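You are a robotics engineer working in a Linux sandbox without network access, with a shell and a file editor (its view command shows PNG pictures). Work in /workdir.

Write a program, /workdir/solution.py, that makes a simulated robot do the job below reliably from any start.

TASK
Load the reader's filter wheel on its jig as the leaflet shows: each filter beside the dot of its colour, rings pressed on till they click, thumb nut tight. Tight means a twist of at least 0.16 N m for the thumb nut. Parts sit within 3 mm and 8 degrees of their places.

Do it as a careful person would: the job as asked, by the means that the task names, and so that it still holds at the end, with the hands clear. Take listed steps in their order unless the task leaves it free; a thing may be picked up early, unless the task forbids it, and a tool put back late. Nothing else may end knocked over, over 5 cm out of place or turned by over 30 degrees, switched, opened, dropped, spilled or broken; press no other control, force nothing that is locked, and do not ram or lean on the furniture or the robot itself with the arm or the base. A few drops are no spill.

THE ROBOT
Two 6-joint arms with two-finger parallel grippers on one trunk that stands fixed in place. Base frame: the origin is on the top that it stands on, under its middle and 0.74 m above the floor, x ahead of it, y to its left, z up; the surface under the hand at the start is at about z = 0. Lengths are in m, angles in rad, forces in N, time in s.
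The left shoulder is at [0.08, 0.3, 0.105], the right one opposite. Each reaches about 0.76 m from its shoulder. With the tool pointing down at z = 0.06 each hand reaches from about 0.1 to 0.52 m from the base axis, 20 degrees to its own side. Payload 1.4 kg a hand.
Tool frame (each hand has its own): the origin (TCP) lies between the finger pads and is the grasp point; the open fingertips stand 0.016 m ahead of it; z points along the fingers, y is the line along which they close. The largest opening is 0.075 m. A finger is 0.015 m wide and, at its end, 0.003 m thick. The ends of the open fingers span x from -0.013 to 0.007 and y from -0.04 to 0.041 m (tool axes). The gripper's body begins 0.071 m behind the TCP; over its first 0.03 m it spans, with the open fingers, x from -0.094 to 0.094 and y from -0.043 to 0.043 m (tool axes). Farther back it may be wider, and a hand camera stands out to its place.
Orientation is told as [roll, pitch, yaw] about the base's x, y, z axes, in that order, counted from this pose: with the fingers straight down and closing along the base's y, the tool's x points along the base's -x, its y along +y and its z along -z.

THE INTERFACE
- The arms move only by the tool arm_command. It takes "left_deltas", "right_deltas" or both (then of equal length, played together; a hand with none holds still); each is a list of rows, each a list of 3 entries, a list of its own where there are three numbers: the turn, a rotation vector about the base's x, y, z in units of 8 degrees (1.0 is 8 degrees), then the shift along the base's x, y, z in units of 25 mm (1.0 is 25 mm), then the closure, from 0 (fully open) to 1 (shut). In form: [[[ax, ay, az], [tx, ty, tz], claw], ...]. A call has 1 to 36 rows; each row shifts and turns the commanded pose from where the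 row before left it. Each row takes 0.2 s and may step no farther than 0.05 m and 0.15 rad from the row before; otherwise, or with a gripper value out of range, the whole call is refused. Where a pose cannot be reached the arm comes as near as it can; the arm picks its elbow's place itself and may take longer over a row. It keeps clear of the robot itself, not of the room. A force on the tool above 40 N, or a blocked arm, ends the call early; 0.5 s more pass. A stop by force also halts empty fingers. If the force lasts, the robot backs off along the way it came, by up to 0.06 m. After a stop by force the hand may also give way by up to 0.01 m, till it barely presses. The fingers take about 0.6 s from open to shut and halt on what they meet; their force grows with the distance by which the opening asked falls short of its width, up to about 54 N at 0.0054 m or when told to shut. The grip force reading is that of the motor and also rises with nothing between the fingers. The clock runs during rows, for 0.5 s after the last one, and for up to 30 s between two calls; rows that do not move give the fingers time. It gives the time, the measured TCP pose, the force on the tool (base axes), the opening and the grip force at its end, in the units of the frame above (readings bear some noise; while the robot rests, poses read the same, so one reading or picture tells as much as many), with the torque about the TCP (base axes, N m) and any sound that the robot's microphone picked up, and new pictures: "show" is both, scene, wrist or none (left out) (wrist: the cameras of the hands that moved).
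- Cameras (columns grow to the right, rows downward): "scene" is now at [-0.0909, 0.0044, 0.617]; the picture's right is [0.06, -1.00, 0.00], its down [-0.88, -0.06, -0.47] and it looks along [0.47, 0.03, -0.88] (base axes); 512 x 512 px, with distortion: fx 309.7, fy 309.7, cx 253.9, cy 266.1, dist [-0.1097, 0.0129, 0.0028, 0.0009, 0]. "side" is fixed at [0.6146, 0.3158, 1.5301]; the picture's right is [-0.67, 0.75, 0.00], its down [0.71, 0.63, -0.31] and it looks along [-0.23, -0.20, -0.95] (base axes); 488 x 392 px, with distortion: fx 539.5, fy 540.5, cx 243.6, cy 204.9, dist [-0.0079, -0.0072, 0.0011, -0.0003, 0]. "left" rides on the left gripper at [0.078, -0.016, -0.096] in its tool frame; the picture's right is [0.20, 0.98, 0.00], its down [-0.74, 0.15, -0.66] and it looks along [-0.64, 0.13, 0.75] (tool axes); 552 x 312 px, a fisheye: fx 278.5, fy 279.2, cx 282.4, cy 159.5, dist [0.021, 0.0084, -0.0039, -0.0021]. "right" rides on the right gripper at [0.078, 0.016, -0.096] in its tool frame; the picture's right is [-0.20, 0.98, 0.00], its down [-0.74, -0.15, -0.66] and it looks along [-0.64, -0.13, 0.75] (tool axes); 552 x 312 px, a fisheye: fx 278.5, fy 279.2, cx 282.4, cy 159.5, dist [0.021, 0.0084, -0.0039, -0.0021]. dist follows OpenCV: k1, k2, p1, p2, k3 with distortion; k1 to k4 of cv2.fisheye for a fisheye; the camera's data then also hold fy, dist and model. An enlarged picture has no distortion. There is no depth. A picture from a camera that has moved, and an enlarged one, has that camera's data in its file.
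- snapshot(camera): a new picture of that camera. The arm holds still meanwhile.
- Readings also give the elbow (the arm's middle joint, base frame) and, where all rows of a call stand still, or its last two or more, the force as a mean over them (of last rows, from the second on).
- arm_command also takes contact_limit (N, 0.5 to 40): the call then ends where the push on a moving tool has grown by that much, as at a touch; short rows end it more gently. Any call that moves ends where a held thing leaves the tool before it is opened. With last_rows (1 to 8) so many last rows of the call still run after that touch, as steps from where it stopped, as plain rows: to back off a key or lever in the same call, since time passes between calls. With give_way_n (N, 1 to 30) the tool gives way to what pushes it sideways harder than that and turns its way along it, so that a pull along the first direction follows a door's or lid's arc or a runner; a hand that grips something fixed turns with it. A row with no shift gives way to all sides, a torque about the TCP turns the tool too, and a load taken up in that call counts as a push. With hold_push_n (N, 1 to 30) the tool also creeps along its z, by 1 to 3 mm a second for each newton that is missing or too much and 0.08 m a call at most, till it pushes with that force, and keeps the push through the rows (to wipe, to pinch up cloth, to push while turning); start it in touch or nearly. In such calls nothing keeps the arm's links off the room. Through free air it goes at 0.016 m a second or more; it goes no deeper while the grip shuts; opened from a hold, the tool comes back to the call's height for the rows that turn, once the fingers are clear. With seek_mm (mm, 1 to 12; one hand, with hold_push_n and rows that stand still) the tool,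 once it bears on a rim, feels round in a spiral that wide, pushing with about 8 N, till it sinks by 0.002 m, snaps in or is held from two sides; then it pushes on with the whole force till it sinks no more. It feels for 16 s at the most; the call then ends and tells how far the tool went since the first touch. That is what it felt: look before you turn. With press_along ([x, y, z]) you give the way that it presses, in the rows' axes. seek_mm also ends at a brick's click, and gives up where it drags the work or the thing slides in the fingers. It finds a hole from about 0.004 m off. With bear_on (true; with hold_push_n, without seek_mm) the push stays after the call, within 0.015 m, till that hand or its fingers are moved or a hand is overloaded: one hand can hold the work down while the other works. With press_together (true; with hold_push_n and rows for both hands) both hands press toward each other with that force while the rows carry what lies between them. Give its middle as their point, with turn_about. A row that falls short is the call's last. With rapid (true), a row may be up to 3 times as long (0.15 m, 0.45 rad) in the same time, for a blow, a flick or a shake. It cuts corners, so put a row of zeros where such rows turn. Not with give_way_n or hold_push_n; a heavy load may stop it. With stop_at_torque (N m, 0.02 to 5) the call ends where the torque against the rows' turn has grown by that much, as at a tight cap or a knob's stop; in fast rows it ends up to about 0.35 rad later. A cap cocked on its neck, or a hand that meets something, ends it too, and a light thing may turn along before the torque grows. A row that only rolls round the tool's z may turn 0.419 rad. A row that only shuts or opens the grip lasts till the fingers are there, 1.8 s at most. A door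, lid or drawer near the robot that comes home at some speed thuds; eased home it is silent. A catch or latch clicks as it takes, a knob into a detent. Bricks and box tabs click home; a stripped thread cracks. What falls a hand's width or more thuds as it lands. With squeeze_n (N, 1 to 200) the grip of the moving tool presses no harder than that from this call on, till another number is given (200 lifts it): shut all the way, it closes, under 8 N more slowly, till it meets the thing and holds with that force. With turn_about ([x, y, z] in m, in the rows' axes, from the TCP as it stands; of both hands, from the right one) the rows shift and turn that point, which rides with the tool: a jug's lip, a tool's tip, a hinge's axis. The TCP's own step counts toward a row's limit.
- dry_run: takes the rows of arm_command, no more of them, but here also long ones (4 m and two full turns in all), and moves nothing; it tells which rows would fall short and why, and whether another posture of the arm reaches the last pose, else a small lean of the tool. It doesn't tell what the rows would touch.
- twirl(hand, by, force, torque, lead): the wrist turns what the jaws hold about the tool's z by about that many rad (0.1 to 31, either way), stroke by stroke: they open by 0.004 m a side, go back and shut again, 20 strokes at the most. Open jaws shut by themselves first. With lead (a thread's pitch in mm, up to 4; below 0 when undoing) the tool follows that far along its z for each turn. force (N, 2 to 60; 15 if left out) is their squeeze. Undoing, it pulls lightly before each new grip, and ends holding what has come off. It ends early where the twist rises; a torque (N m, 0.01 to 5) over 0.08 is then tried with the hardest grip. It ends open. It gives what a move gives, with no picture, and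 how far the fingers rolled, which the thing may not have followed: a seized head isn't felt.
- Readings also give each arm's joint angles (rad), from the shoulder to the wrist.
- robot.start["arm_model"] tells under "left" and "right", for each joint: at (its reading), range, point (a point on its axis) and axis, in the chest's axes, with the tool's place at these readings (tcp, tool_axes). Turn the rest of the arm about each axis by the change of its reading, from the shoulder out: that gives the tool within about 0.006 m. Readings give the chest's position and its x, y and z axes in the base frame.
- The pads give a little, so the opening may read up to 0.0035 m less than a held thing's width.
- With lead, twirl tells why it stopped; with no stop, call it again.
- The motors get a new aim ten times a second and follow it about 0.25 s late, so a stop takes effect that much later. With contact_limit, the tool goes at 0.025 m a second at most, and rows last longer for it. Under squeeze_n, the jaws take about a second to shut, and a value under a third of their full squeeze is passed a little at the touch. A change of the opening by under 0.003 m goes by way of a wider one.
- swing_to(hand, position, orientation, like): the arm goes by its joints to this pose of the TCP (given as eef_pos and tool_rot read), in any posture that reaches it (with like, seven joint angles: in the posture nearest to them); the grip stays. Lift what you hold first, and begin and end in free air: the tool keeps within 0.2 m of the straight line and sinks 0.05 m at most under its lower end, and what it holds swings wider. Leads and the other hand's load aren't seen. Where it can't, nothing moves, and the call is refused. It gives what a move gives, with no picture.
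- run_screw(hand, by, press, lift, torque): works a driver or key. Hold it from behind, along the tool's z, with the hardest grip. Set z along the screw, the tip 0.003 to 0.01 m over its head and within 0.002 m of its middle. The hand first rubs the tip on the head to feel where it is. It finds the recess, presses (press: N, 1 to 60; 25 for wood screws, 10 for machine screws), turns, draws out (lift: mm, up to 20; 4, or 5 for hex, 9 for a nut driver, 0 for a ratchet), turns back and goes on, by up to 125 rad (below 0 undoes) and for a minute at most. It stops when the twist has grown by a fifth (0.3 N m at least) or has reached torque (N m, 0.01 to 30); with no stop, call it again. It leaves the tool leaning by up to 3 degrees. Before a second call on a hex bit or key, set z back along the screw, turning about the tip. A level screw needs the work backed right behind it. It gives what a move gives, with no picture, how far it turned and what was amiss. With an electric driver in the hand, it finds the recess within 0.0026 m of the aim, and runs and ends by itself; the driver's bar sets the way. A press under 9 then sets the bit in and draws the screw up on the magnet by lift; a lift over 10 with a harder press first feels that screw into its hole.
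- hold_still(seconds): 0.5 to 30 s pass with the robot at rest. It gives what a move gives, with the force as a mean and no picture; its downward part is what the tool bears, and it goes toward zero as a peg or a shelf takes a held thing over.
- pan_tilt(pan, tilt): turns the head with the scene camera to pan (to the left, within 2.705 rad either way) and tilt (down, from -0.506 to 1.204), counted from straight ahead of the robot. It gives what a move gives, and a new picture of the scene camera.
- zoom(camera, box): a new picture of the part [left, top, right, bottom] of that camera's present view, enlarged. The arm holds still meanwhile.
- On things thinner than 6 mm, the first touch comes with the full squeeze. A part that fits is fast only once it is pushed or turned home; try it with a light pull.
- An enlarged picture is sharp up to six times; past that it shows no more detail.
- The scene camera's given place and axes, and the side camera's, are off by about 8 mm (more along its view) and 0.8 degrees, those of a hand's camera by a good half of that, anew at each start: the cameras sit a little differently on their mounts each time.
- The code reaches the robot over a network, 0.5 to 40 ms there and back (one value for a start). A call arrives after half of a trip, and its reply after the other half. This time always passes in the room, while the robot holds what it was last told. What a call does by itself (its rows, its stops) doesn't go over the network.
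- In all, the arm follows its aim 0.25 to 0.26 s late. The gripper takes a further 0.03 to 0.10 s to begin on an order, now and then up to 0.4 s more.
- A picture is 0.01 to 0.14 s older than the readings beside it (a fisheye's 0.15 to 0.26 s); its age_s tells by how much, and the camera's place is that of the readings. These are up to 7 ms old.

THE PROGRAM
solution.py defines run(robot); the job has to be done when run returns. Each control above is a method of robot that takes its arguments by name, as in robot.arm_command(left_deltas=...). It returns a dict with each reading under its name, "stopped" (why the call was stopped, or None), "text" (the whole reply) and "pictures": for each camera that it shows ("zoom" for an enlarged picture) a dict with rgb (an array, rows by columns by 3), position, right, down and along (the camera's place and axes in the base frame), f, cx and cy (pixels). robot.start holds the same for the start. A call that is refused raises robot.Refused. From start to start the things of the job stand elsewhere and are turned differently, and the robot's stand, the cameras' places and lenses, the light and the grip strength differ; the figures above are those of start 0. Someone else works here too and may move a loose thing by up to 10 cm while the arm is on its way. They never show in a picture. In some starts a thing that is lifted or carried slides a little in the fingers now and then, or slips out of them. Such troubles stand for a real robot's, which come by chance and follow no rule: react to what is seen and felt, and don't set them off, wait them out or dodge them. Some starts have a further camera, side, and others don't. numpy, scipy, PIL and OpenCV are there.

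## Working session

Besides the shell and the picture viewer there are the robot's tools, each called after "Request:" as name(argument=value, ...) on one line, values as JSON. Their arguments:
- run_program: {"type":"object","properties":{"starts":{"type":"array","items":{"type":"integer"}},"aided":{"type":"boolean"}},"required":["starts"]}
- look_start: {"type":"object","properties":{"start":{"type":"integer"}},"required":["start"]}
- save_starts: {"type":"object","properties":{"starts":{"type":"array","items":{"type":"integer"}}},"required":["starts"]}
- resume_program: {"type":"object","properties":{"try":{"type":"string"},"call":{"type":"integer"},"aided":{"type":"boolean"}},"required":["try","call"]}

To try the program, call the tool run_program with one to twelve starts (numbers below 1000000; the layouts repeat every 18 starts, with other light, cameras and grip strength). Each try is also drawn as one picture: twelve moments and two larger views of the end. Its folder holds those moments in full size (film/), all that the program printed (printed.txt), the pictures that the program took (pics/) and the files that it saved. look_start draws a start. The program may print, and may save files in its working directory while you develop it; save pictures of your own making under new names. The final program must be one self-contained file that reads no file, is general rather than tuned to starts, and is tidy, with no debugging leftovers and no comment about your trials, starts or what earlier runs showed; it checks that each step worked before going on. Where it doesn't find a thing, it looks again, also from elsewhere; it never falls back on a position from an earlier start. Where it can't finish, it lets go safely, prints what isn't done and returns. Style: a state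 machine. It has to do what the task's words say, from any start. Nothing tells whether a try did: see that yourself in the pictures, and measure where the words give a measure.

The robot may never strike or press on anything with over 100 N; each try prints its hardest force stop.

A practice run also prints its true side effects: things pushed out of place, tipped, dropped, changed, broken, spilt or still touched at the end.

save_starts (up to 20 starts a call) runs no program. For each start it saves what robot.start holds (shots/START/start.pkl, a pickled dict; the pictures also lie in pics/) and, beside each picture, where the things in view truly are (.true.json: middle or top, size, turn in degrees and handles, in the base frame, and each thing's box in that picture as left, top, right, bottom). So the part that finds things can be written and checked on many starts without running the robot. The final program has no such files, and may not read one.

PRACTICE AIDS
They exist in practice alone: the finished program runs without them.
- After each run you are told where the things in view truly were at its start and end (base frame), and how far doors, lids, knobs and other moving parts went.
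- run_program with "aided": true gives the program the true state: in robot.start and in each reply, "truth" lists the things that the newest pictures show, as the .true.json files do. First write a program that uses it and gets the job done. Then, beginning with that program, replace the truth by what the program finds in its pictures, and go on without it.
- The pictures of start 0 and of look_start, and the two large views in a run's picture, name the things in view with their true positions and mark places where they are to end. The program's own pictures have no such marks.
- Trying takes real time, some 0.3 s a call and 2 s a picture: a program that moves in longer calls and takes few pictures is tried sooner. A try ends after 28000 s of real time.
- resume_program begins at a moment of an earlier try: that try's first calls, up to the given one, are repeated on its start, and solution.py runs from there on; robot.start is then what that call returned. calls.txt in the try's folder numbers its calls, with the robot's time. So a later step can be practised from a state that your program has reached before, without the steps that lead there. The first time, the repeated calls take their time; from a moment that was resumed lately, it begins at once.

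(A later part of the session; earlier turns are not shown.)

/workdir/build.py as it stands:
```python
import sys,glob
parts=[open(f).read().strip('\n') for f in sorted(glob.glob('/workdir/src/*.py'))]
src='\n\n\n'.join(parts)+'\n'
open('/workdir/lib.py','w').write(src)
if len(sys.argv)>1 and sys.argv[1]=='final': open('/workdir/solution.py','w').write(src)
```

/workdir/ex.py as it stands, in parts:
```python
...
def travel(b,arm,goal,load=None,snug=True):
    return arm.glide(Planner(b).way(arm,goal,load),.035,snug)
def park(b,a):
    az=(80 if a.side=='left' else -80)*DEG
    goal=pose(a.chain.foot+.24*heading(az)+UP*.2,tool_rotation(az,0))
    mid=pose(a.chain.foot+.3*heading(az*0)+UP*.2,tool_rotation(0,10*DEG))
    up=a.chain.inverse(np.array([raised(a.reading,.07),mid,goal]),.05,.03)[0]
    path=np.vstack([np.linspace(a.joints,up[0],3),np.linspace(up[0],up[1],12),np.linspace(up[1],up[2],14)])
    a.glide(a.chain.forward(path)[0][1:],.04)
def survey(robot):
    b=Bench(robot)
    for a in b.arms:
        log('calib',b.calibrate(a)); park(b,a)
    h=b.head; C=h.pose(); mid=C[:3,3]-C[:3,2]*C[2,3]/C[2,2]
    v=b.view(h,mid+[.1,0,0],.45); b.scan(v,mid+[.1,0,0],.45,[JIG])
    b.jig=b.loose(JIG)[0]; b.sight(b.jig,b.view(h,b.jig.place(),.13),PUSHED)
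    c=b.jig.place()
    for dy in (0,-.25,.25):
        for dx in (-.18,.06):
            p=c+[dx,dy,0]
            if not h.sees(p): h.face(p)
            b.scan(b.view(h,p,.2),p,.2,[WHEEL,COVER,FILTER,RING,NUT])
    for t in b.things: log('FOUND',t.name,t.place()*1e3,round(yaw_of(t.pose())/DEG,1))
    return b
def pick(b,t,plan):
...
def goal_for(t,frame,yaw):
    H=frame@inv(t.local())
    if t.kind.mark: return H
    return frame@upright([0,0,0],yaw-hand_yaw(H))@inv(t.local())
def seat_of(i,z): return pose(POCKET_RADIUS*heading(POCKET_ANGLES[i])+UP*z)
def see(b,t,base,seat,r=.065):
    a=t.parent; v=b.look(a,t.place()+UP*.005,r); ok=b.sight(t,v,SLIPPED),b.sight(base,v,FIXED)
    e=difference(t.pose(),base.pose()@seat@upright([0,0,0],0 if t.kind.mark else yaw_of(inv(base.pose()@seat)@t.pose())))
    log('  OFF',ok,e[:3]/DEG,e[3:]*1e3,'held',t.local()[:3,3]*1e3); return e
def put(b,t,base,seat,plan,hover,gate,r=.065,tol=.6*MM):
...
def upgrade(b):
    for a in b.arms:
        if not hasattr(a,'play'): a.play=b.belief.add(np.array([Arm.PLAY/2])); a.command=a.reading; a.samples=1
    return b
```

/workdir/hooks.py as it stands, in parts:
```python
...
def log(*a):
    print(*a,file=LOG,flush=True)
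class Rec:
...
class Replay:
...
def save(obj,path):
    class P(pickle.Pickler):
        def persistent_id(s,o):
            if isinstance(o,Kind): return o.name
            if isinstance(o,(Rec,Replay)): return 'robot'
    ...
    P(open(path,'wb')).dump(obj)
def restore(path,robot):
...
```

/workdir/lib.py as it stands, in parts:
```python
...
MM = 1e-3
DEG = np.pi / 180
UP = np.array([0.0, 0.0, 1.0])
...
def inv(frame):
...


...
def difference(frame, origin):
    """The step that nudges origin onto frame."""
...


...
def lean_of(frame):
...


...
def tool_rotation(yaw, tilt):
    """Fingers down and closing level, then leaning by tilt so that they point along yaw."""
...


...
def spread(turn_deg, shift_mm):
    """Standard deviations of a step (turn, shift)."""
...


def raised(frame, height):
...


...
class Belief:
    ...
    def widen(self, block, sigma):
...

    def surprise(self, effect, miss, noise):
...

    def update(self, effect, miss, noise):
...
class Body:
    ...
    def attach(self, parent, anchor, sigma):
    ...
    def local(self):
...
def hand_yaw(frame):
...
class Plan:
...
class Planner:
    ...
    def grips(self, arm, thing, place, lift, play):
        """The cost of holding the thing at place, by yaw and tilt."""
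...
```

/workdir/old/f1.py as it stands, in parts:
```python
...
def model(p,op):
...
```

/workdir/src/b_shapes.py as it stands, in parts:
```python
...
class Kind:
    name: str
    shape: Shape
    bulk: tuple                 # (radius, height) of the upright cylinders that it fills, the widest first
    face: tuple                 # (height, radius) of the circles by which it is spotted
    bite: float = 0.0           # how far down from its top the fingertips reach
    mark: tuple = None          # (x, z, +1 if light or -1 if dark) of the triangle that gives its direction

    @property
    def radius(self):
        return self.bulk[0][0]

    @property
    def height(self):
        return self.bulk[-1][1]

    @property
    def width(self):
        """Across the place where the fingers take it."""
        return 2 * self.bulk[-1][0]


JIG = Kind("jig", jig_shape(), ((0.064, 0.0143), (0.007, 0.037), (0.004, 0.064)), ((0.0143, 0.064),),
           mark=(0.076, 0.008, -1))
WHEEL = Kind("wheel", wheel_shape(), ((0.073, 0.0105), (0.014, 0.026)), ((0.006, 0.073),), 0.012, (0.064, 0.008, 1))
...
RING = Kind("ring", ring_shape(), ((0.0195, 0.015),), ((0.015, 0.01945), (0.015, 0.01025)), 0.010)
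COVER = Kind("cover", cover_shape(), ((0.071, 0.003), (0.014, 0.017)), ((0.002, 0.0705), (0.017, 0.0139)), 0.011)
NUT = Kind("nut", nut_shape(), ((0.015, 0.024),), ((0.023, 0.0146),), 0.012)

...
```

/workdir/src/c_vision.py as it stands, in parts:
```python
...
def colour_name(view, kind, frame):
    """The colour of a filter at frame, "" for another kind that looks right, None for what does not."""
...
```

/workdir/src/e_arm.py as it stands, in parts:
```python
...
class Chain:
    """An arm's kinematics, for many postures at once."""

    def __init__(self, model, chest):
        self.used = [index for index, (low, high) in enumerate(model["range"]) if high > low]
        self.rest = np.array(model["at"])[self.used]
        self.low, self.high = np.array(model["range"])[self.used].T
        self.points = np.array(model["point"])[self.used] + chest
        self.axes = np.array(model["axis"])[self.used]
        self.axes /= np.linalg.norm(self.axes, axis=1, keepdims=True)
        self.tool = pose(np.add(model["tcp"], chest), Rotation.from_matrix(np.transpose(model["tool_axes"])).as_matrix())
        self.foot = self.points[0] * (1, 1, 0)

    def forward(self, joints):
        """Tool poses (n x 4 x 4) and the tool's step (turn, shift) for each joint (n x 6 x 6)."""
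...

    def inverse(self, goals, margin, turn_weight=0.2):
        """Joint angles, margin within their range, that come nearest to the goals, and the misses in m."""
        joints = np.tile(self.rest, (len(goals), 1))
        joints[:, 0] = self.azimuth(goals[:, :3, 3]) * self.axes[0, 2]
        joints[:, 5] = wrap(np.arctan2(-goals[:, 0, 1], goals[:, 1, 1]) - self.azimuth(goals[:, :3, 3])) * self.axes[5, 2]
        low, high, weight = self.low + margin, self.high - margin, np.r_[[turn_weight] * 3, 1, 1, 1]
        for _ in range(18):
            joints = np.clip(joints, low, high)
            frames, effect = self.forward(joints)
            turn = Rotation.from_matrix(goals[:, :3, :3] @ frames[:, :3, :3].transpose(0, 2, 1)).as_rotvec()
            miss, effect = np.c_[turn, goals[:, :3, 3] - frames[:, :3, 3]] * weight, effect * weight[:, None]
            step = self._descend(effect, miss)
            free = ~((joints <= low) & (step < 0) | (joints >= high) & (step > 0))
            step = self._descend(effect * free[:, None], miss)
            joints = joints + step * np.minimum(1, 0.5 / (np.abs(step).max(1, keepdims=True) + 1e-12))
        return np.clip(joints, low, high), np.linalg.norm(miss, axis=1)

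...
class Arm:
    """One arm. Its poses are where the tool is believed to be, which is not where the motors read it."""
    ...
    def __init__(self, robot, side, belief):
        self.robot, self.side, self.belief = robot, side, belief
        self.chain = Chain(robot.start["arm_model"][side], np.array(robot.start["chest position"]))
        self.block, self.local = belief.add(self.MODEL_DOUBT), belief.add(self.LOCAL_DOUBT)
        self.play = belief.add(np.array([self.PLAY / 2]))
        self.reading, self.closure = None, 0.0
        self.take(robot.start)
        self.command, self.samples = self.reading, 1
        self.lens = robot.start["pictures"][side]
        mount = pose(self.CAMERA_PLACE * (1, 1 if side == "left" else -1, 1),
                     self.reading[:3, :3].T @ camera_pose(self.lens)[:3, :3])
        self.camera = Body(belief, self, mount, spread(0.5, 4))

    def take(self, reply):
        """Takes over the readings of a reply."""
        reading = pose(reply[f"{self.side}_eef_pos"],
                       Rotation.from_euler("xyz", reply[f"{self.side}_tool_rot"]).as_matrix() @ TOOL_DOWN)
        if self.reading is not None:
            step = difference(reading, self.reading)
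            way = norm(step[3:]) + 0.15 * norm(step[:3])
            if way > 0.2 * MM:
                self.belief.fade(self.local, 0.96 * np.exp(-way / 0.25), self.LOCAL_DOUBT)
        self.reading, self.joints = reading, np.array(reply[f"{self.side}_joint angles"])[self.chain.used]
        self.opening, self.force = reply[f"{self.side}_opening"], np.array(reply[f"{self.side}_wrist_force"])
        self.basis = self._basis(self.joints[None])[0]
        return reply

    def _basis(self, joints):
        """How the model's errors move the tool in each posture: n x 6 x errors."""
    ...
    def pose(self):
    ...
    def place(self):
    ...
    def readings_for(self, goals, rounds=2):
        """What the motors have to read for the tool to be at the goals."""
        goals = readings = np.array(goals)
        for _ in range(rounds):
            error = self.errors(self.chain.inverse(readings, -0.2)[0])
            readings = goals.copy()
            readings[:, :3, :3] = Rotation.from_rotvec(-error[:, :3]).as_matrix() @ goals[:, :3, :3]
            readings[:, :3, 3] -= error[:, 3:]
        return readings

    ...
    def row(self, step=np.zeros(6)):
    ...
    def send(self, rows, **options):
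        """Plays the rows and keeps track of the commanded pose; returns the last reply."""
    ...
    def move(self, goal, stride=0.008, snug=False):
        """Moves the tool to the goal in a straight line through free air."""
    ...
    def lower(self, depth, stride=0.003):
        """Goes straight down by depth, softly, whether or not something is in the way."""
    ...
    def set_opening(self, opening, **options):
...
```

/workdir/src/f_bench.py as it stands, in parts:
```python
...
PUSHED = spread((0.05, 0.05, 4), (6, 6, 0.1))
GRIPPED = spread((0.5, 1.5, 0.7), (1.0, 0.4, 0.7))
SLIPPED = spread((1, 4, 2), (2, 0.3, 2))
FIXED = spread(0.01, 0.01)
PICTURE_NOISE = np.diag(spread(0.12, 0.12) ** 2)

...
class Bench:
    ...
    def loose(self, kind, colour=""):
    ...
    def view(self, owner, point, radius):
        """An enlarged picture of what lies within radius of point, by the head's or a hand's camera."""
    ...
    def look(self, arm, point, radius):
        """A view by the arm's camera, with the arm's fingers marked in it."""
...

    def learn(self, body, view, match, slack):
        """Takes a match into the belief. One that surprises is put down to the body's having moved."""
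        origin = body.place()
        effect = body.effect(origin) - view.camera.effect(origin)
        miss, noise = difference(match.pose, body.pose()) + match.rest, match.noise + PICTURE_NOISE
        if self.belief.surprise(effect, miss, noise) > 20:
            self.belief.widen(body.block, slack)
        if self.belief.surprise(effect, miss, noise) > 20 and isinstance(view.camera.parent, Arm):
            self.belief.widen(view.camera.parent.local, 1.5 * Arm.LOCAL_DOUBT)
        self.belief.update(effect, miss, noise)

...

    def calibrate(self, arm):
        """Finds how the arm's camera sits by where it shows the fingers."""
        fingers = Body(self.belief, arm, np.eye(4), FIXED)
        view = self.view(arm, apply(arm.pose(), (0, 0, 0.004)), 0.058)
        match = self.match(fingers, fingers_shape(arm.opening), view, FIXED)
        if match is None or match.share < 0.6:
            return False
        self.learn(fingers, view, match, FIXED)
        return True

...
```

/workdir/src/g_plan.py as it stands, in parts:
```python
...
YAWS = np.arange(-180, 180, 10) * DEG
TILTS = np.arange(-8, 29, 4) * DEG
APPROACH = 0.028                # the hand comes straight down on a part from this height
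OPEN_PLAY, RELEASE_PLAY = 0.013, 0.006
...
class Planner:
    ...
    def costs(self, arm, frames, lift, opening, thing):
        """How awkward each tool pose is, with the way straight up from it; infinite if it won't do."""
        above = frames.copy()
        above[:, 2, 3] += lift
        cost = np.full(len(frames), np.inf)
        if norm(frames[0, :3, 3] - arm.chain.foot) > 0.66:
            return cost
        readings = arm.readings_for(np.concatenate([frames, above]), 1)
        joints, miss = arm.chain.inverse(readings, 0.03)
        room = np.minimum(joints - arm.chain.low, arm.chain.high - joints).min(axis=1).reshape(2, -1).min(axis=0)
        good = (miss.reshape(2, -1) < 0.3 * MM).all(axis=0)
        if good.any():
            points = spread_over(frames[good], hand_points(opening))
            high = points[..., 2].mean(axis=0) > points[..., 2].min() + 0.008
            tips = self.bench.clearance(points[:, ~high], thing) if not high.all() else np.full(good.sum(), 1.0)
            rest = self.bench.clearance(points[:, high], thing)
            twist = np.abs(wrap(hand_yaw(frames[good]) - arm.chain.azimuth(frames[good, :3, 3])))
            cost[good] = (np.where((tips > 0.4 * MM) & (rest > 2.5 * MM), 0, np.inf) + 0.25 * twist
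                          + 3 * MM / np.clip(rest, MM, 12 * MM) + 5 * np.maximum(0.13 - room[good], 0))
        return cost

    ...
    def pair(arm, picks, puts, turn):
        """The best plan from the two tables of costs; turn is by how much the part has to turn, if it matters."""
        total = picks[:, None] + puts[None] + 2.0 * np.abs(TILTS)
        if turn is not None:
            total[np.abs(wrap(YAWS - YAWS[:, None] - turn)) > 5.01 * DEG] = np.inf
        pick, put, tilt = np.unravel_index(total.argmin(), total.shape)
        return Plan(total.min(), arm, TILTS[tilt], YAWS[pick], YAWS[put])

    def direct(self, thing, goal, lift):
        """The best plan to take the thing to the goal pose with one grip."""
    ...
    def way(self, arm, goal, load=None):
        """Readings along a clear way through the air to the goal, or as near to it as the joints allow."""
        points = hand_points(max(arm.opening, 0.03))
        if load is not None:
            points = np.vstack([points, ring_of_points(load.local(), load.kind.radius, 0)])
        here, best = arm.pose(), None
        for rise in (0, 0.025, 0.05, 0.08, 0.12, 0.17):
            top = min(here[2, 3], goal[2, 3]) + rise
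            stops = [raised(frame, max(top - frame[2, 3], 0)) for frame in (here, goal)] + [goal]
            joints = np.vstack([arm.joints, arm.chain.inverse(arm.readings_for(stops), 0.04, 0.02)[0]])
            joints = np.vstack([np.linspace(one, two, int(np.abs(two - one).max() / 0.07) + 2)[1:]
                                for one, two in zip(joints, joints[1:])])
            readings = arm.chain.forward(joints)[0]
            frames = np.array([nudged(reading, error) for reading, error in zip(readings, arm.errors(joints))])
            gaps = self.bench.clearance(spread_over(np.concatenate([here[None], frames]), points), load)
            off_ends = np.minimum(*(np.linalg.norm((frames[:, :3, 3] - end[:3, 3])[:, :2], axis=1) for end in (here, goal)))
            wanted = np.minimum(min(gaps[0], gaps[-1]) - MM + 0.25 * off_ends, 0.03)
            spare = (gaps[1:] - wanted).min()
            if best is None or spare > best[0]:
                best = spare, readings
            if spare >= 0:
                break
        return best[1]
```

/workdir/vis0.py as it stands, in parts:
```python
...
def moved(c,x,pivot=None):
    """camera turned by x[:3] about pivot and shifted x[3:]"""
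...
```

```bash
cd /workdir && python3 - <<'E'
s=open('src/e_arm.py').read()
s=s.replace('''    """An arm's kinematics, for many postures at once."""
''','''    """An arm's kinematics, for many postures at once."""

    # How far the joints keep from their ends. A nearly straight arm or a fully bent wrist doesn't follow well.
    LOW_MARGIN = np.array([3, 3, 24, 3, 3, 3]) * DEG
    HIGH_MARGIN = np.array([3, 3, 3, 9, 3, 3]) * DEG
''')
s=s.replace('''        self.low, self.high = np.array(model["range"])[self.used].T
''','''        self.low, self.high = np.array(model["range"])[self.used].T + [self.LOW_MARGIN, -self.HIGH_MARGIN]
''')
s=s.replace('''    def inverse(self, goals, margin, turn_weight=0.2):
        """Joint angles, margin within their range, that come nearest to the goals, and the misses in m."""''','''    def inverse(self, goals, turn_weight=0.2, beyond=0.0):
        """The joint angles that come nearest to the goals, and the misses in m; beyond widens their range."""''')
s=s.replace("low, high, weight = self.low + margin, self.high - margin,","low, high, weight = self.low - beyond, self.high + beyond,")
s=s.replace("self.chain.inverse(readings, -0.2)","self.chain.inverse(readings, beyond=0.25)")
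s=s.replace('''        self.basis = self._basis(self.joints[None])[0]
''','''        self.basis = self._basis(self.joints[None])[0]
        self.heard += str(reply.get("heard", ""))
''').replace("self.reading, self.closure = None, 0.0","self.reading, self.closure, self.heard = None, 0.0, \"\"")
open('src/e_arm.py','w').write(s)
s=open('src/g_plan.py').read()
s=s.replace("TILTS = np.arange(-8, 29, 4) * DEG","TILTS = np.arange(-8, 37, 4) * DEG")
s=s.replace("joints, miss = arm.chain.inverse(readings, 0.03)","joints, miss = arm.chain.inverse(readings)")
s=s.replace("5 * np.maximum(0.13 - room[good], 0))","25 * np.maximum(0.22 - room[good], 0) ** 2)")
s=s.replace("2.0 * np.abs(TILTS)","1.2 * np.abs(TILTS)")
s=s.replace("arm.chain.inverse(arm.readings_for(stops), 0.04, 0.02)[0]","arm.chain.inverse(arm.readings_for(stops), 0.02)[0]")
open('src/g_plan.py','w').write(s)
s=open('src/f_bench.py').read()
s=s.replace("GRIPPED = spread((0.5, 1.5, 0.7), (1.0, 0.4, 0.7))","GRIPPED = spread((0.5, 1.0, 0.7), (1.0, 0.4, 0.7))")
a=s.index('    def learn('); b=s.index('    def calibrate')
s=s[:a]+'''    def learn(self, body, view, match, slack, only_news=False):
        """Takes a match into the belief. One that surprises is put down to the body's having moved."""
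        origin = body.place()
        effect = body.effect(origin) - view.camera.effect(origin)
        miss, noise = difference(match.pose, body.pose()) + match.rest, match.noise + PICTURE_NOISE
        if isinstance(body, Thing):
            blur, ray = EDGE_ERROR / body.kind.radius, origin - view.pose[:3, 3]
            noise[:3, :3] += np.eye(3) * (2 * blur) ** 2
            noise[3:, 3:] += np.outer(ray, ray) * (blur / 2) ** 2
        if self.belief.surprise(effect, miss, noise) > 20:
            self.belief.widen(body.block, slack)
        elif only_news:
            return
        if self.belief.surprise(effect, miss, noise) > 20 and isinstance(view.camera.parent, Arm):
            self.belief.widen(view.camera.parent.local, 1.5 * Arm.LOCAL_DOUBT)
        self.belief.update(effect, miss, noise)

    def sight(self, thing, view, slack, only_news=False):
        """Finds a known thing in a view and learns from it; tells whether it is there."""
        match = self.match(thing, thing.kind.shape, view, slack)
        if match is None or match.share < thing.kind.least_share or match.count < 30:
            return False
        if thing.parent is None and thing.kind is not JIG and colour_name(view, thing.kind, match.pose) != thing.colour:
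            return False
        self.learn(thing, view, match, slack, only_news)
        return True

'''+s[b:]
s=s.replace("PICTURE_NOISE = np.diag(spread(0.12, 0.12) ** 2)","PICTURE_NOISE = np.diag(spread(0.1, 0.12) ** 2)\nEDGE_ERROR = 0.12 * MM")
open('src/f_bench.py','w').write(s)
s=open('src/b_shapes.py').read()
s=s.replace('''    mark: tuple = None          # (x, z, +1 if light or -1 if dark) of the triangle that gives its direction
''','''    mark: tuple = None          # (x, z, +1 if light or -1 if dark) of the triangle that gives its direction
    least_share: float = 0.45   # of its outline that has to show for it to count as seen
''').replace("((0.023, 0.0146),), 0.012)","((0.023, 0.0146),), 0.012, least_share=0.36)")
open('src/b_shapes.py','w').write(s)
s=open('ex.py').read()
s=s.replace(",.05,.03)[0]",",.03)[0]").replace("b.sight(t,v,SLIPPED),b.sight(base","b.sight(t,v,SLIPPED,True),b.sight(base").replace("+UP*.2,tool_rotation(az,0))","+UP*.2,tool_rotation(az,15*DEG))").replace("tool_rotation(0,10*DEG)","tool_rotation(0,25*DEG)")
s=s.replace("    for a in b.arms:\n        if not hasattr(a,'play')","    for a in b.arms:\n        if not hasattr(a,'heard'): a.heard=''; a.chain.low=a.chain.low+Chain.LOW_MARGIN; a.chain.high=a.chain.high-Chain.HIGH_MARGIN\n        if not hasattr(a,'play')")
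open('ex.py','w').write(s)
E
python3 build.py
cat > solution.py <<'E'
import sys
sys.path.insert(0,'/workdir')
from ex import *
def run(robot):
    robot=Rec(robot); robot.n=Rec.count=243; b=upgrade(restore('/workdir/runs/015_start0/ck243.pkl',robot))
    w=[t for t in b.things if t.kind is WHEEL][0]
    for i in (3,2,1,4,0,5):
        seat=seat_of(i,.008); P=Planner(b)
        plan,t=min(((P.direct(t,w.pose()@seat,.03),t) for t in b.loose(RING)),key=lambda e:e[0].cost); a=plan.arm
        pick(b,t,plan)
        e=put(b,t,w,seat,plan,.03,.016)
        a.heard=''; a.lower(.016); see(b,t,w,seat)
        for f in (8,16,24):
            if a.heard: break
            r=a.send([a.row()]*8,hold_push_n=f,press_along=[0,0,-1]); see(b,t,w,seat)
        a.set_opening(.039+RELEASE_PLAY); t.attach(w,seat,spread((.5,.5,1),(.3,.3,.5)))
        a.move(raised(a.pose(),.03))
        v=b.look(a,t.place()+UP*.01,.06); log('sight',b.sight(w,v,FIXED),b.sight(t,v,SLIPPED)); log('local',(t.local()[:3,3]-seat[:3,3])*1e3,lean_of(t.local())/DEG)
    save(b,f'ck{Rec.count}.pkl')
    t=b.loose(COVER)[0]; seat=pose([0,0,.04]); plan=Planner(b).direct(t,b.jig.pose()@seat,.035); a=plan.arm
    pick(b,t,plan)
    travel(b,a,goal_for(t,raised(b.jig.pose()@seat,.035),plan.put_yaw),t)
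    save(b,f'ck{Rec.count}.pkl')
    see(b,t,w,inv(w.pose())@b.jig.pose()@seat,.12); see(b,t,b.jig,seat,.14)
E
```

```text
(no output)
```

Request:
resume_program(try="runs/015_start0", call=243)

```text
start 0: the program ran to its end; ended at 713 s after 133 calls; force stops 0; side effects: wheel cover is still touched; picture: runs/018_start0/film.png
truly, at the start (base frame, m): filter wheel middle [0.215, 0.226, 0.013], turned -70.0 degrees; purple filter middle [0.323, -0.171, 0.009], turned -94.0 degrees; blue filter middle [0.172, 0.016, 0.009], turned -176.0 degrees; green filter middle [0.301, -0.293, 0.009], turned -134.0 degrees; yellow filter middle [0.296, -0.218, 0.009], turned -156.0 degrees; orange filter middle [0.179, -0.111, 0.009], turned -31.0 degrees; red filter middle [0.209, -0.055, 0.009], turned -135.0 degrees; dust cover middle [0.475, 0.35, 0.009], turned 66.0 degrees; retaining ring middle [0.406, -0.138, 0.008], turned -6.0 degrees; retaining ring middle [0.397, -0.203, 0.008], turned -101.0 degrees; retaining ring middle [0.416, -0.308, 0.008], turned -70.0 degrees; retaining ring middle [0.488, -0.029, 0.008], turned 19.0 degrees; retaining ring middle [0.466, -0.174, 0.008], turned -5.0 degrees; retaining ring middle [0.564, -0.239, 0.008], turned -28.0 degrees; thumb nut middle [0.479, 0.153, 0.012], turned -127.0 degrees; red sample tube middle [0.268, -0.431, 0.065], turned -90.0 degrees
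truly, at the end (base frame, m): filter wheel middle [0.387, 0.02, 0.027], turned -91.0 degrees; purple filter middle [0.386, -0.032, 0.026], turned -94.0 degrees; blue filter middle [0.431, -0.007, 0.026], turned -145.0 degrees; green filter middle [0.432, 0.045, 0.026], turned -93.0 degrees; yellow filter middle [0.387, 0.072, 0.026], turned -127.0 degrees; orange filter middle [0.342, 0.047, 0.026], turned -2.0 degrees; red filter middle [0.341, -0.005, 0.026], turned -115.0 degrees; dust cover middle [0.387, 0.019, 0.083], turned 16.0 degrees; retaining ring middle [0.387, 0.072, 0.03], turned 5.0 degrees; retaining ring middle [0.386, -0.032, 0.03], turned -81.0 degrees; retaining ring middle [0.432, 0.045, 0.03], turned -30.0 degrees; retaining ring middle [0.341, -0.006, 0.03], turned -1.0 degrees; retaining ring middle [0.431, -0.007, 0.03], turned 25.0 degrees; retaining ring middle [0.342, 0.046, 0.03], turned -18.0 degrees; thumb nut middle [0.479, 0.153, 0.012], turned -127.0 degrees; blue sample tube middle [0.268, -0.557, 0.065], turned -90.0 degrees
```

```bash
cd /workdir && grep -E "PICK|OFF|local|grip err|False|heard" runs/018_start0/log.txt | cut -c1-220; tail -12 runs/018_start0/log.txt | cut -c1-230; ls runs/018_start0; cat runs/018_start0/printed.txt
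```

```text
PICK ring right [ 0.98 20.    0.   40.  ]
grip err [-0.09  0.23 -0.23] [ 1.11 -1.86 -0.22]
  OFF (True, True) [-0.05  0.15 -0.  ] [ 0.31  0.42 29.63] held [ 1.83  0.1  22.04]
  OFF (True, True) [-0.14 -0.07  0.  ] [ 0.34 -0.23 16.15] held [ 1.83  0.1  22.04]
[258] t=478.7 right rows 8 {} at [422.91  46.82  43.78] yaw 40 lean 20.3 open 36.2 F [3.4 1.9 1.8] M [0.23, 0.16, 0.07]  {'heard': 'snap'}
  OFF (True, True) [-0.17 -0.02  0.  ] [-0.3  -0.11  0.72] held [ 1.83  0.1  22.04]
local [-0.04 -0.03  0.24] 0.09965770645322851
PICK ring right [ 0.96 16.   20.   50.  ]
grip err [-0.13  0.04 -0.02] [-0.13 -0.92 -1.16]
  OFF (True, True) [-0.29 -0.25  0.  ] [-0.47  0.45 29.49] held [ 3.   -0.01 22.35]
  OFF (True, True) [-0.   -0.03  0.  ] [ 0.04  0.52 17.31] held [ 3.   -0.01 22.35]
[275] t=509.9 right rows 8 {} at [424.75  -4.07  44.78] yaw 50 lean 16.3 open 37.6 F [ 2.7  0.5 -0.1] M [0.01, 0.15, -0.05]  {'heard': 'snap'}
  OFF (True, True) [-0.16 -0.06  0.  ] [ 0.03 -0.03  0.19] held [ 3.   -0.01 22.35]
local [-0.11 -0.2  -0.26] 0.117141376015536
PICK ring right [ 0.82 12.   20.   40.  ]
grip err [-0.09  0.01  0.02] [ 0.28  0.62 -0.65]
  OFF (True, True) [ 0.1  -0.12 -0.  ] [-0.55  1.79 30.46] held [ 1.41  0.04 22.25]
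  OFF (True, True) [-0.03 -0.    0.  ] [ 0.06 -0.21 16.41] held [ 1.41  0.04 22.25]
  OFF (True, True) [-0.02  0.08 -0.  ] [-0.69 -0.01  1.16] held [ 1.41  0.04 22.25]
[294] t=543.2 right rows 8 {'hold_push_n': 8, 'press_along': [0, 0, -1]} at [378.83 -28.96  43.6 ] yaw 40 lean 12.0 open 37.6 F [1.  0.3 9.5] M [0.04, 0.08, 0.0]  {'heard': 'snap'}
  OFF (True, True) [ 0.06 -0.05 -0.  ] [-0.26 -0.31  0.07] held [ 1.42  0.04 22.25]
local [0.08 0.21 0.1 ] 0.03447187502212646
PICK ring left [  1.06  24.   -50.   -40.  ]
grip err [-0.18 -0.09  0.01] [-0.74 -0.56  0.47]
  OFF (True, True) [ 0.54  1.35 -0.01] [ 0.07 -1.18 29.45] held [ 4.37  0.08 21.55]
  OFF (True, True) [ 0.14 -0.01 -0.  ] [-0.77 -0.35 15.19] held [ 4.37  0.08 21.55]
  OFF (True, True) [-0.13  0.08  0.  ] [ 0.22 -0.22 16.22] held [ 4.37  0.08 21.55]
  OFF (True, True) [-0.87 -0.93 -0.  ] [-0.39  0.41  2.4 ] held [ 4.37  0.08 21.55]
[317] t=594.3 left rows 8 {'hold_push_n': 8, 'press_along': [0, 0, -1]} at [378.51  81.04  43.06] yaw -40 lean 25.9 open 37.9 F [ 0.4  0.7 10.9] M [0.13, 0.13, 0.03]  {'heard': 'snap'}
  OFF (True, True) [-1.16 -1.18 -0.  ] [0.36 0.02 0.24] held [ 4.37  0.08 21.55]
local [ 0.11 -0.3   0.35] 0.02890453228105584
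PICK ring left [  1.17  20.   -30.   -50.  ]
grip err [ 0.05 -0.    0.06] [-0.26  0.2   1.78]
  OFF (True, True) [-0.06  0.17  0.  ] [-0.29  0.18 29.48] held [ 2.53  0.07 20.42]
  OFF (True, True) [-0.06  0.19  0.  ] [-0.05  0.63 16.  ] held [ 2.53  0.07 20.42]
  OFF (True, True) [ 0.13 -0.04 -0.  ] [-0.27  0.31 15.58] held [ 2.53  0.07 20.42]
  OFF (True, True) [ 0.05 -0.25  0.  ] [ 0.14 -0.48  0.53] held [ 2.53  0.07 20.42]
[338] t=632.4 left rows 8 {'hold_push_n': 8, 'press_along': [0, 0, -1]} at [333.62   1.71  40.93] yaw -50 lean 20.6 open 37.7 F [0.2 0.7 6.8] M [0.04, 0.14, 0.0]  {'heard': 'snap'}
  OFF (True, True) [-0.09 -0.46  0.  ] [ 0.44 -0.31 -0.76] held [ 2.53  0.07 20.42]
local [ 0.23 -0.03  0.19] 0.03385590355699902
PICK ring right [ 1.48 32.   50.   60.  ]
grip err [-0.06  0.15  0.08] [-0.72  0.35 -0.84]
  OFF (True, True) [ 0.12  0.1  -0.  ] [ 0.74  0.2  30.8 ] held [ 6.15  0.04 21.46]
  OFF (True, True) [ 0.07  0.15 -0.  ] [-0.13 -0.15 16.35] held [ 6.15  0.03 21.46]
  OFF (True, True) [ 0.22  0.05 -0.  ] [0.41 0.51 1.22] held [ 6.15  0.03 21.47]
[359] t=676.9 right rows 8 {'hold_push_n': 8, 'press_along': [0, 0, -1]} at [334.28  46.06  42.61] yaw 60 lean 32.6 open 37.1 F [-1.2 -2.4  9.6] M [-0.04, 0.05, -0.01]  {'heard': 'snap'}
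  OFF (True, True) [ 0.35 -0.19 -0.  ] [ 0.6   0.63 -0.32] held [ 6.15  0.03 21.46]
local [ 0.06 -0.02  0.11] 0.06115825296282629
PICK cover left [  0.76  12.    10.   -40.  ]
grip err [ 0.09 -0.1   0.02] [-0.18  0.77 -0.75]
  OFF (True, True) [-0.22 -0.07  0.  ] [ 0.35 -1.16 34.29] held [ 1.08  0.11 23.48]
  OFF (True, True) [-0.37  0.35 -0.  ] [-0.71  0.36 35.88] held [ 1.08  0.11 23.48]
[372] t=705.4 left rows 6 {} at [463.93 355.87  49.16] yaw 10 lean 11.7 open 26.6 F [-0.1  0.  -1.8] M [0.02, -0.04, -0.01]  
  [373] match cover share 0.96 n 153 at [467.57 356.58  25.94] d [-0.02  0.11  0.  ] [ 0.14  0.11 -0.1 ] rest [ 0.  0. -0.]
True
held [ 1.08  0.11 23.48] lean 0.13288013937095722
[374] t=712.6 left rows 32 {} at [379.46  26.69  97.44] yaw -40 lean 11.7 open 26.6 F [-1.   1.6 -2.2] M [-0.02, 0.02, 0.01]  
  [375] match cover share 0.92 n 147 at [382.76  24.86  74.22] d [0.09 0.13 0.  ] [-0.05 -0.02 -0.01] rest [-0. -0.  0.]
  [375] match wheel share 0.72 n 144 at [382.06  25.85  14.66] d [ 0.22  0.13 -0.2 ] [-0.56  0.8   0.59] rest [-0.04  0.01  0.04]
  OFF (True, True) [-0.22 -0.07  0.  ] [ 0.35 -1.16 34.29] held [ 1.08  0.11 23.48]
  [376] match cover share 0.88 n 139 at [383.17  24.3   73.69] d [0.12 0.19 0.02] [-0.07  0.01  0.  ] rest [-0. -0.  0.]
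  [376] match jig share 0.44 n 56 at [383.51  24.97  -1.05] d [ 0.03  0.03 -0.15] [ 0.77 -0.34 -0.44] rest [ 0.21 -0.12 -0.3 ]
  [376] match jig share 0.82 n 104 at [384.34  23.95  -2.27] d [ 0.33 -0.41  0.34] [ 1.6  -1.36 -1.67] rest [ 0.01 -0.   -0.01]
  OFF (True, True) [-0.37  0.35 -0.  ] [-0.71  0.36 35.88] held [ 1.08  0.11 23.48]
calls.pkl
calls.txt
ck363.pkl
ck374.pkl
film
film.png
log.txt
ov
pics
printed.txt
solution.py
```

```bash
cd /workdir && python3 mont.py tmp/a.png 3 0.8 runs/018_start0/ov/{0360,0363,0373,0375,0376,0357}.jpg
```

```text
[ WARN:0@0.017] global loadsave.cpp:275 findDecoder imread_('runs/018_start0/ov/0357.jpg'): can't open/read file: check file path/integrity
Traceback (most recent call last):
  File "/workdir/mont.py", line 15, in <module>
    mont(sys.argv[4:],int(sys.argv[2]),sys.argv[1],float(sys.argv[3]),[os.path.basename(a)[:-4] for a in sys.argv[4:]])
    ~~~~^^^^^^^^^^^^^^^^^^^^^^^^^^^^^^^^^^^^^^^^^^^^^^^^^^^^^^^^^^^^^^^^^^^^^^^^^^^^^^^^^^^^^^^^^^^^^^^^^^^^^^^^^^^^^^^
  File "/workdir/mont.py", line 4, in mont
    h=max(i.shape[0] for i in ims); w=max(i.shape[1] for i in ims)
  File "/workdir/mont.py", line 4, in <genexpr>
    h=max(i.shape[0] for i in ims); w=max(i.shape[1] for i in ims)
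          ^^^^^^^
AttributeError: 'NoneType' object has no attribute 'shape'
```

View /workdir/tmp/a.png

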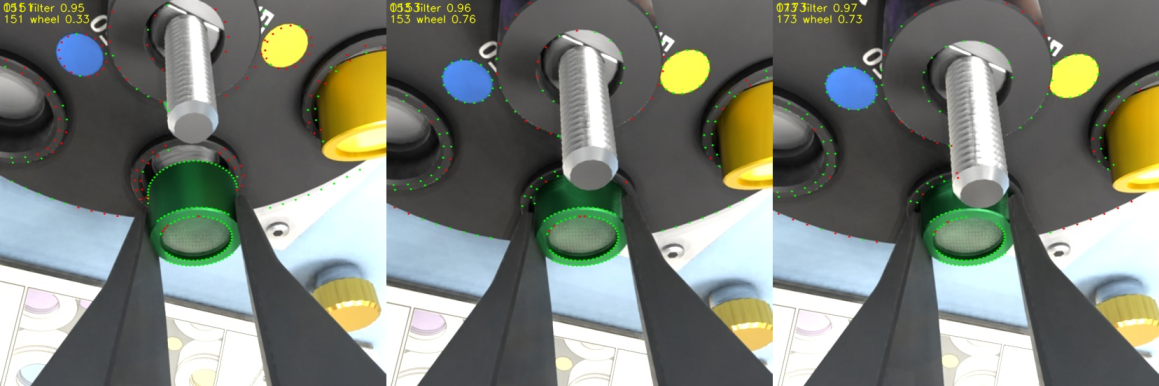

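```bash
cd /workdir && python3 mont.py tmp/a.png 3 0.8 runs/018_start0/ov/{0363,0375,0376}.jpg && echo ok
```

```text
ok
```

View /workdir/tmp/a.png

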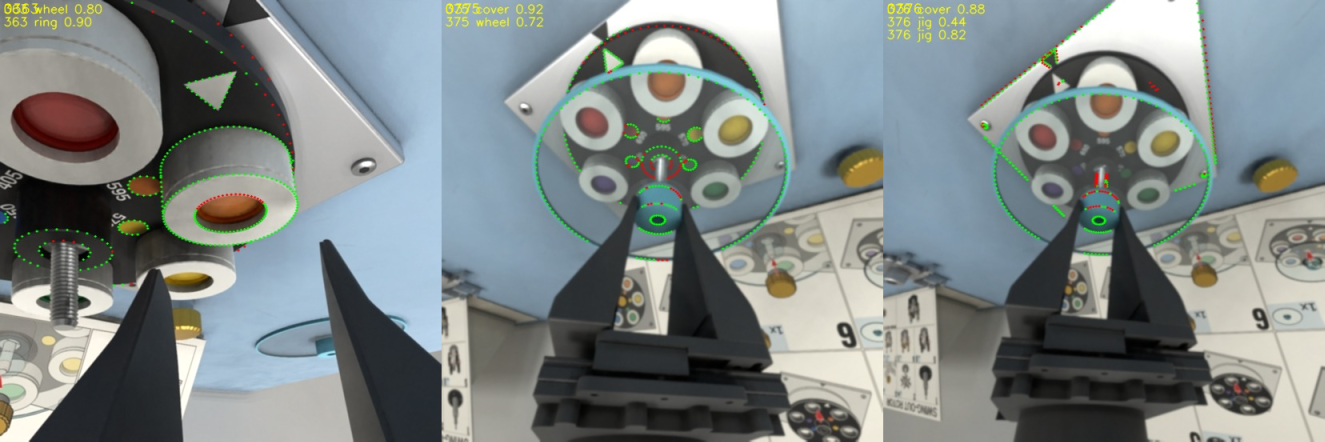

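```bash
cd /workdir && cat > solution.py <<'E'
import sys
sys.path.insert(0,'/workdir')
from ex import *
def run(robot):
    robot=Rec(robot); robot.n=Rec.count=374; b=upgrade(restore('/workdir/runs/018_start0/ck374.pkl',robot))
    w=[t for t in b.things if t.kind is WHEEL][0]; a=b.arms[0]; t=[t for t in b.things if t.parent is a][0]
    seat=pose([0,0,.0256]); plan=Plan(0,a,0,0,hand_yaw(a.pose()))
    put(b,t,w,seat,plan,.033,.027,.09)
    a.lower(.009); see(b,t,w,seat,.09)
    a.lower(.018); see(b,t,w,seat,.09)
    a.set_opening(.028+RELEASE_PLAY); t.attach(w,seat,spread((.5,.5,1),(.3,.3,.5)))
    a.move(raised(a.pose(),.03))
    v=b.look(a,t.place()+UP*.01,.09); log('sight',b.sight(w,v,FIXED),b.sight(t,v,SLIPPED)); log('local',(t.local()[:3,3]-seat[:3,3])*1e3,lean_of(t.local())/DEG)
    save(b,f'ck{Rec.count}.pkl')
    t=b.loose(NUT)[0]; seat=pose([0,0,.0426]); P=Planner(b)
    for arm in b.arms:
        c=P.grips(arm,t,(w.pose()@seat)[:3,3],.015,RELEASE_PLAY); log(arm.side,TILTS/DEG); log(np.c_[YAWS/DEG,c][np.isfinite(c).any(1)])
    plan=Plan(0,a,24*DEG,-20*DEG,-10*DEG)
    pick(b,t,plan)
    put(b,t,w,seat,plan,.02,.010,.09)
    save(b,f'ck{Rec.count}.pkl')
    b.look(a,t.place(),.02)
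    a.lower(.005); see(b,t,w,seat,.09); b.look(a,t.place(),.02)
    a.send([a.row()]*6,hold_push_n=3,press_along=[0,0,-1]); see(b,t,w,seat,.09); b.look(a,t.place(),.02)
    save(b,f'ck{Rec.count}.pkl')
E
```

```text
(no output)
```

Request:
resume_program(try="runs/018_start0", call=374)

```text
start 0: the program ran to its end; ended at 753 s after 32 calls; force stops 0; side effects: wheel nut is still touched; picture: runs/019_start0/film.png
truly, at the start (base frame, m): filter wheel middle [0.215, 0.226, 0.013], turned -70.0 degrees; purple filter middle [0.323, -0.171, 0.009], turned -94.0 degrees; blue filter middle [0.172, 0.016, 0.009], turned -176.0 degrees; green filter middle [0.301, -0.293, 0.009], turned -134.0 degrees; yellow filter middle [0.296, -0.218, 0.009], turned -156.0 degrees; orange filter middle [0.179, -0.111, 0.009], turned -31.0 degrees; red filter middle [0.209, -0.055, 0.009], turned -135.0 degrees; dust cover middle [0.475, 0.35, 0.009], turned 66.0 degrees; retaining ring middle [0.406, -0.138, 0.008], turned -6.0 degrees; retaining ring middle [0.397, -0.203, 0.008], turned -101.0 degrees; retaining ring middle [0.416, -0.308, 0.008], turned -70.0 degrees; retaining ring middle [0.488, -0.029, 0.008], turned 19.0 degrees; retaining ring middle [0.466, -0.174, 0.008], turned -5.0 degrees; retaining ring middle [0.564, -0.239, 0.008], turned -28.0 degrees; thumb nut middle [0.479, 0.153, 0.012], turned -127.0 degrees; red sample tube middle [0.268, -0.431, 0.065], turned -90.0 degrees
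truly, at the end (base frame, m): filter wheel middle [0.387, 0.02, 0.027], turned -91.0 degrees; purple filter middle [0.386, -0.032, 0.026], turned -94.0 degrees; blue filter middle [0.431, -0.007, 0.026], turned -145.0 degrees; green filter middle [0.432, 0.045, 0.026], turned -93.0 degrees; yellow filter middle [0.387, 0.072, 0.026], turned -127.0 degrees; orange filter middle [0.342, 0.047, 0.026], turned -2.0 degrees; red filter middle [0.341, -0.005, 0.026], turned -115.0 degrees; dust cover middle [0.386, 0.02, 0.049], turned 19.0 degrees; retaining ring middle [0.387, 0.072, 0.03], turned 4.0 degrees; retaining ring middle [0.386, -0.032, 0.03], turned -81.0 degrees; retaining ring middle [0.432, 0.045, 0.03], turned -30.0 degrees; retaining ring middle [0.341, -0.006, 0.03], turned -1.0 degrees; retaining ring middle [0.431, -0.007, 0.03], turned 25.0 degrees; retaining ring middle [0.342, 0.046, 0.03], turned -18.0 degrees; thumb nut middle [0.387, 0.02, 0.076], turned -117.0 degrees; blue sample tube middle [0.268, -0.557, 0.065], turned -90.0 degrees
```

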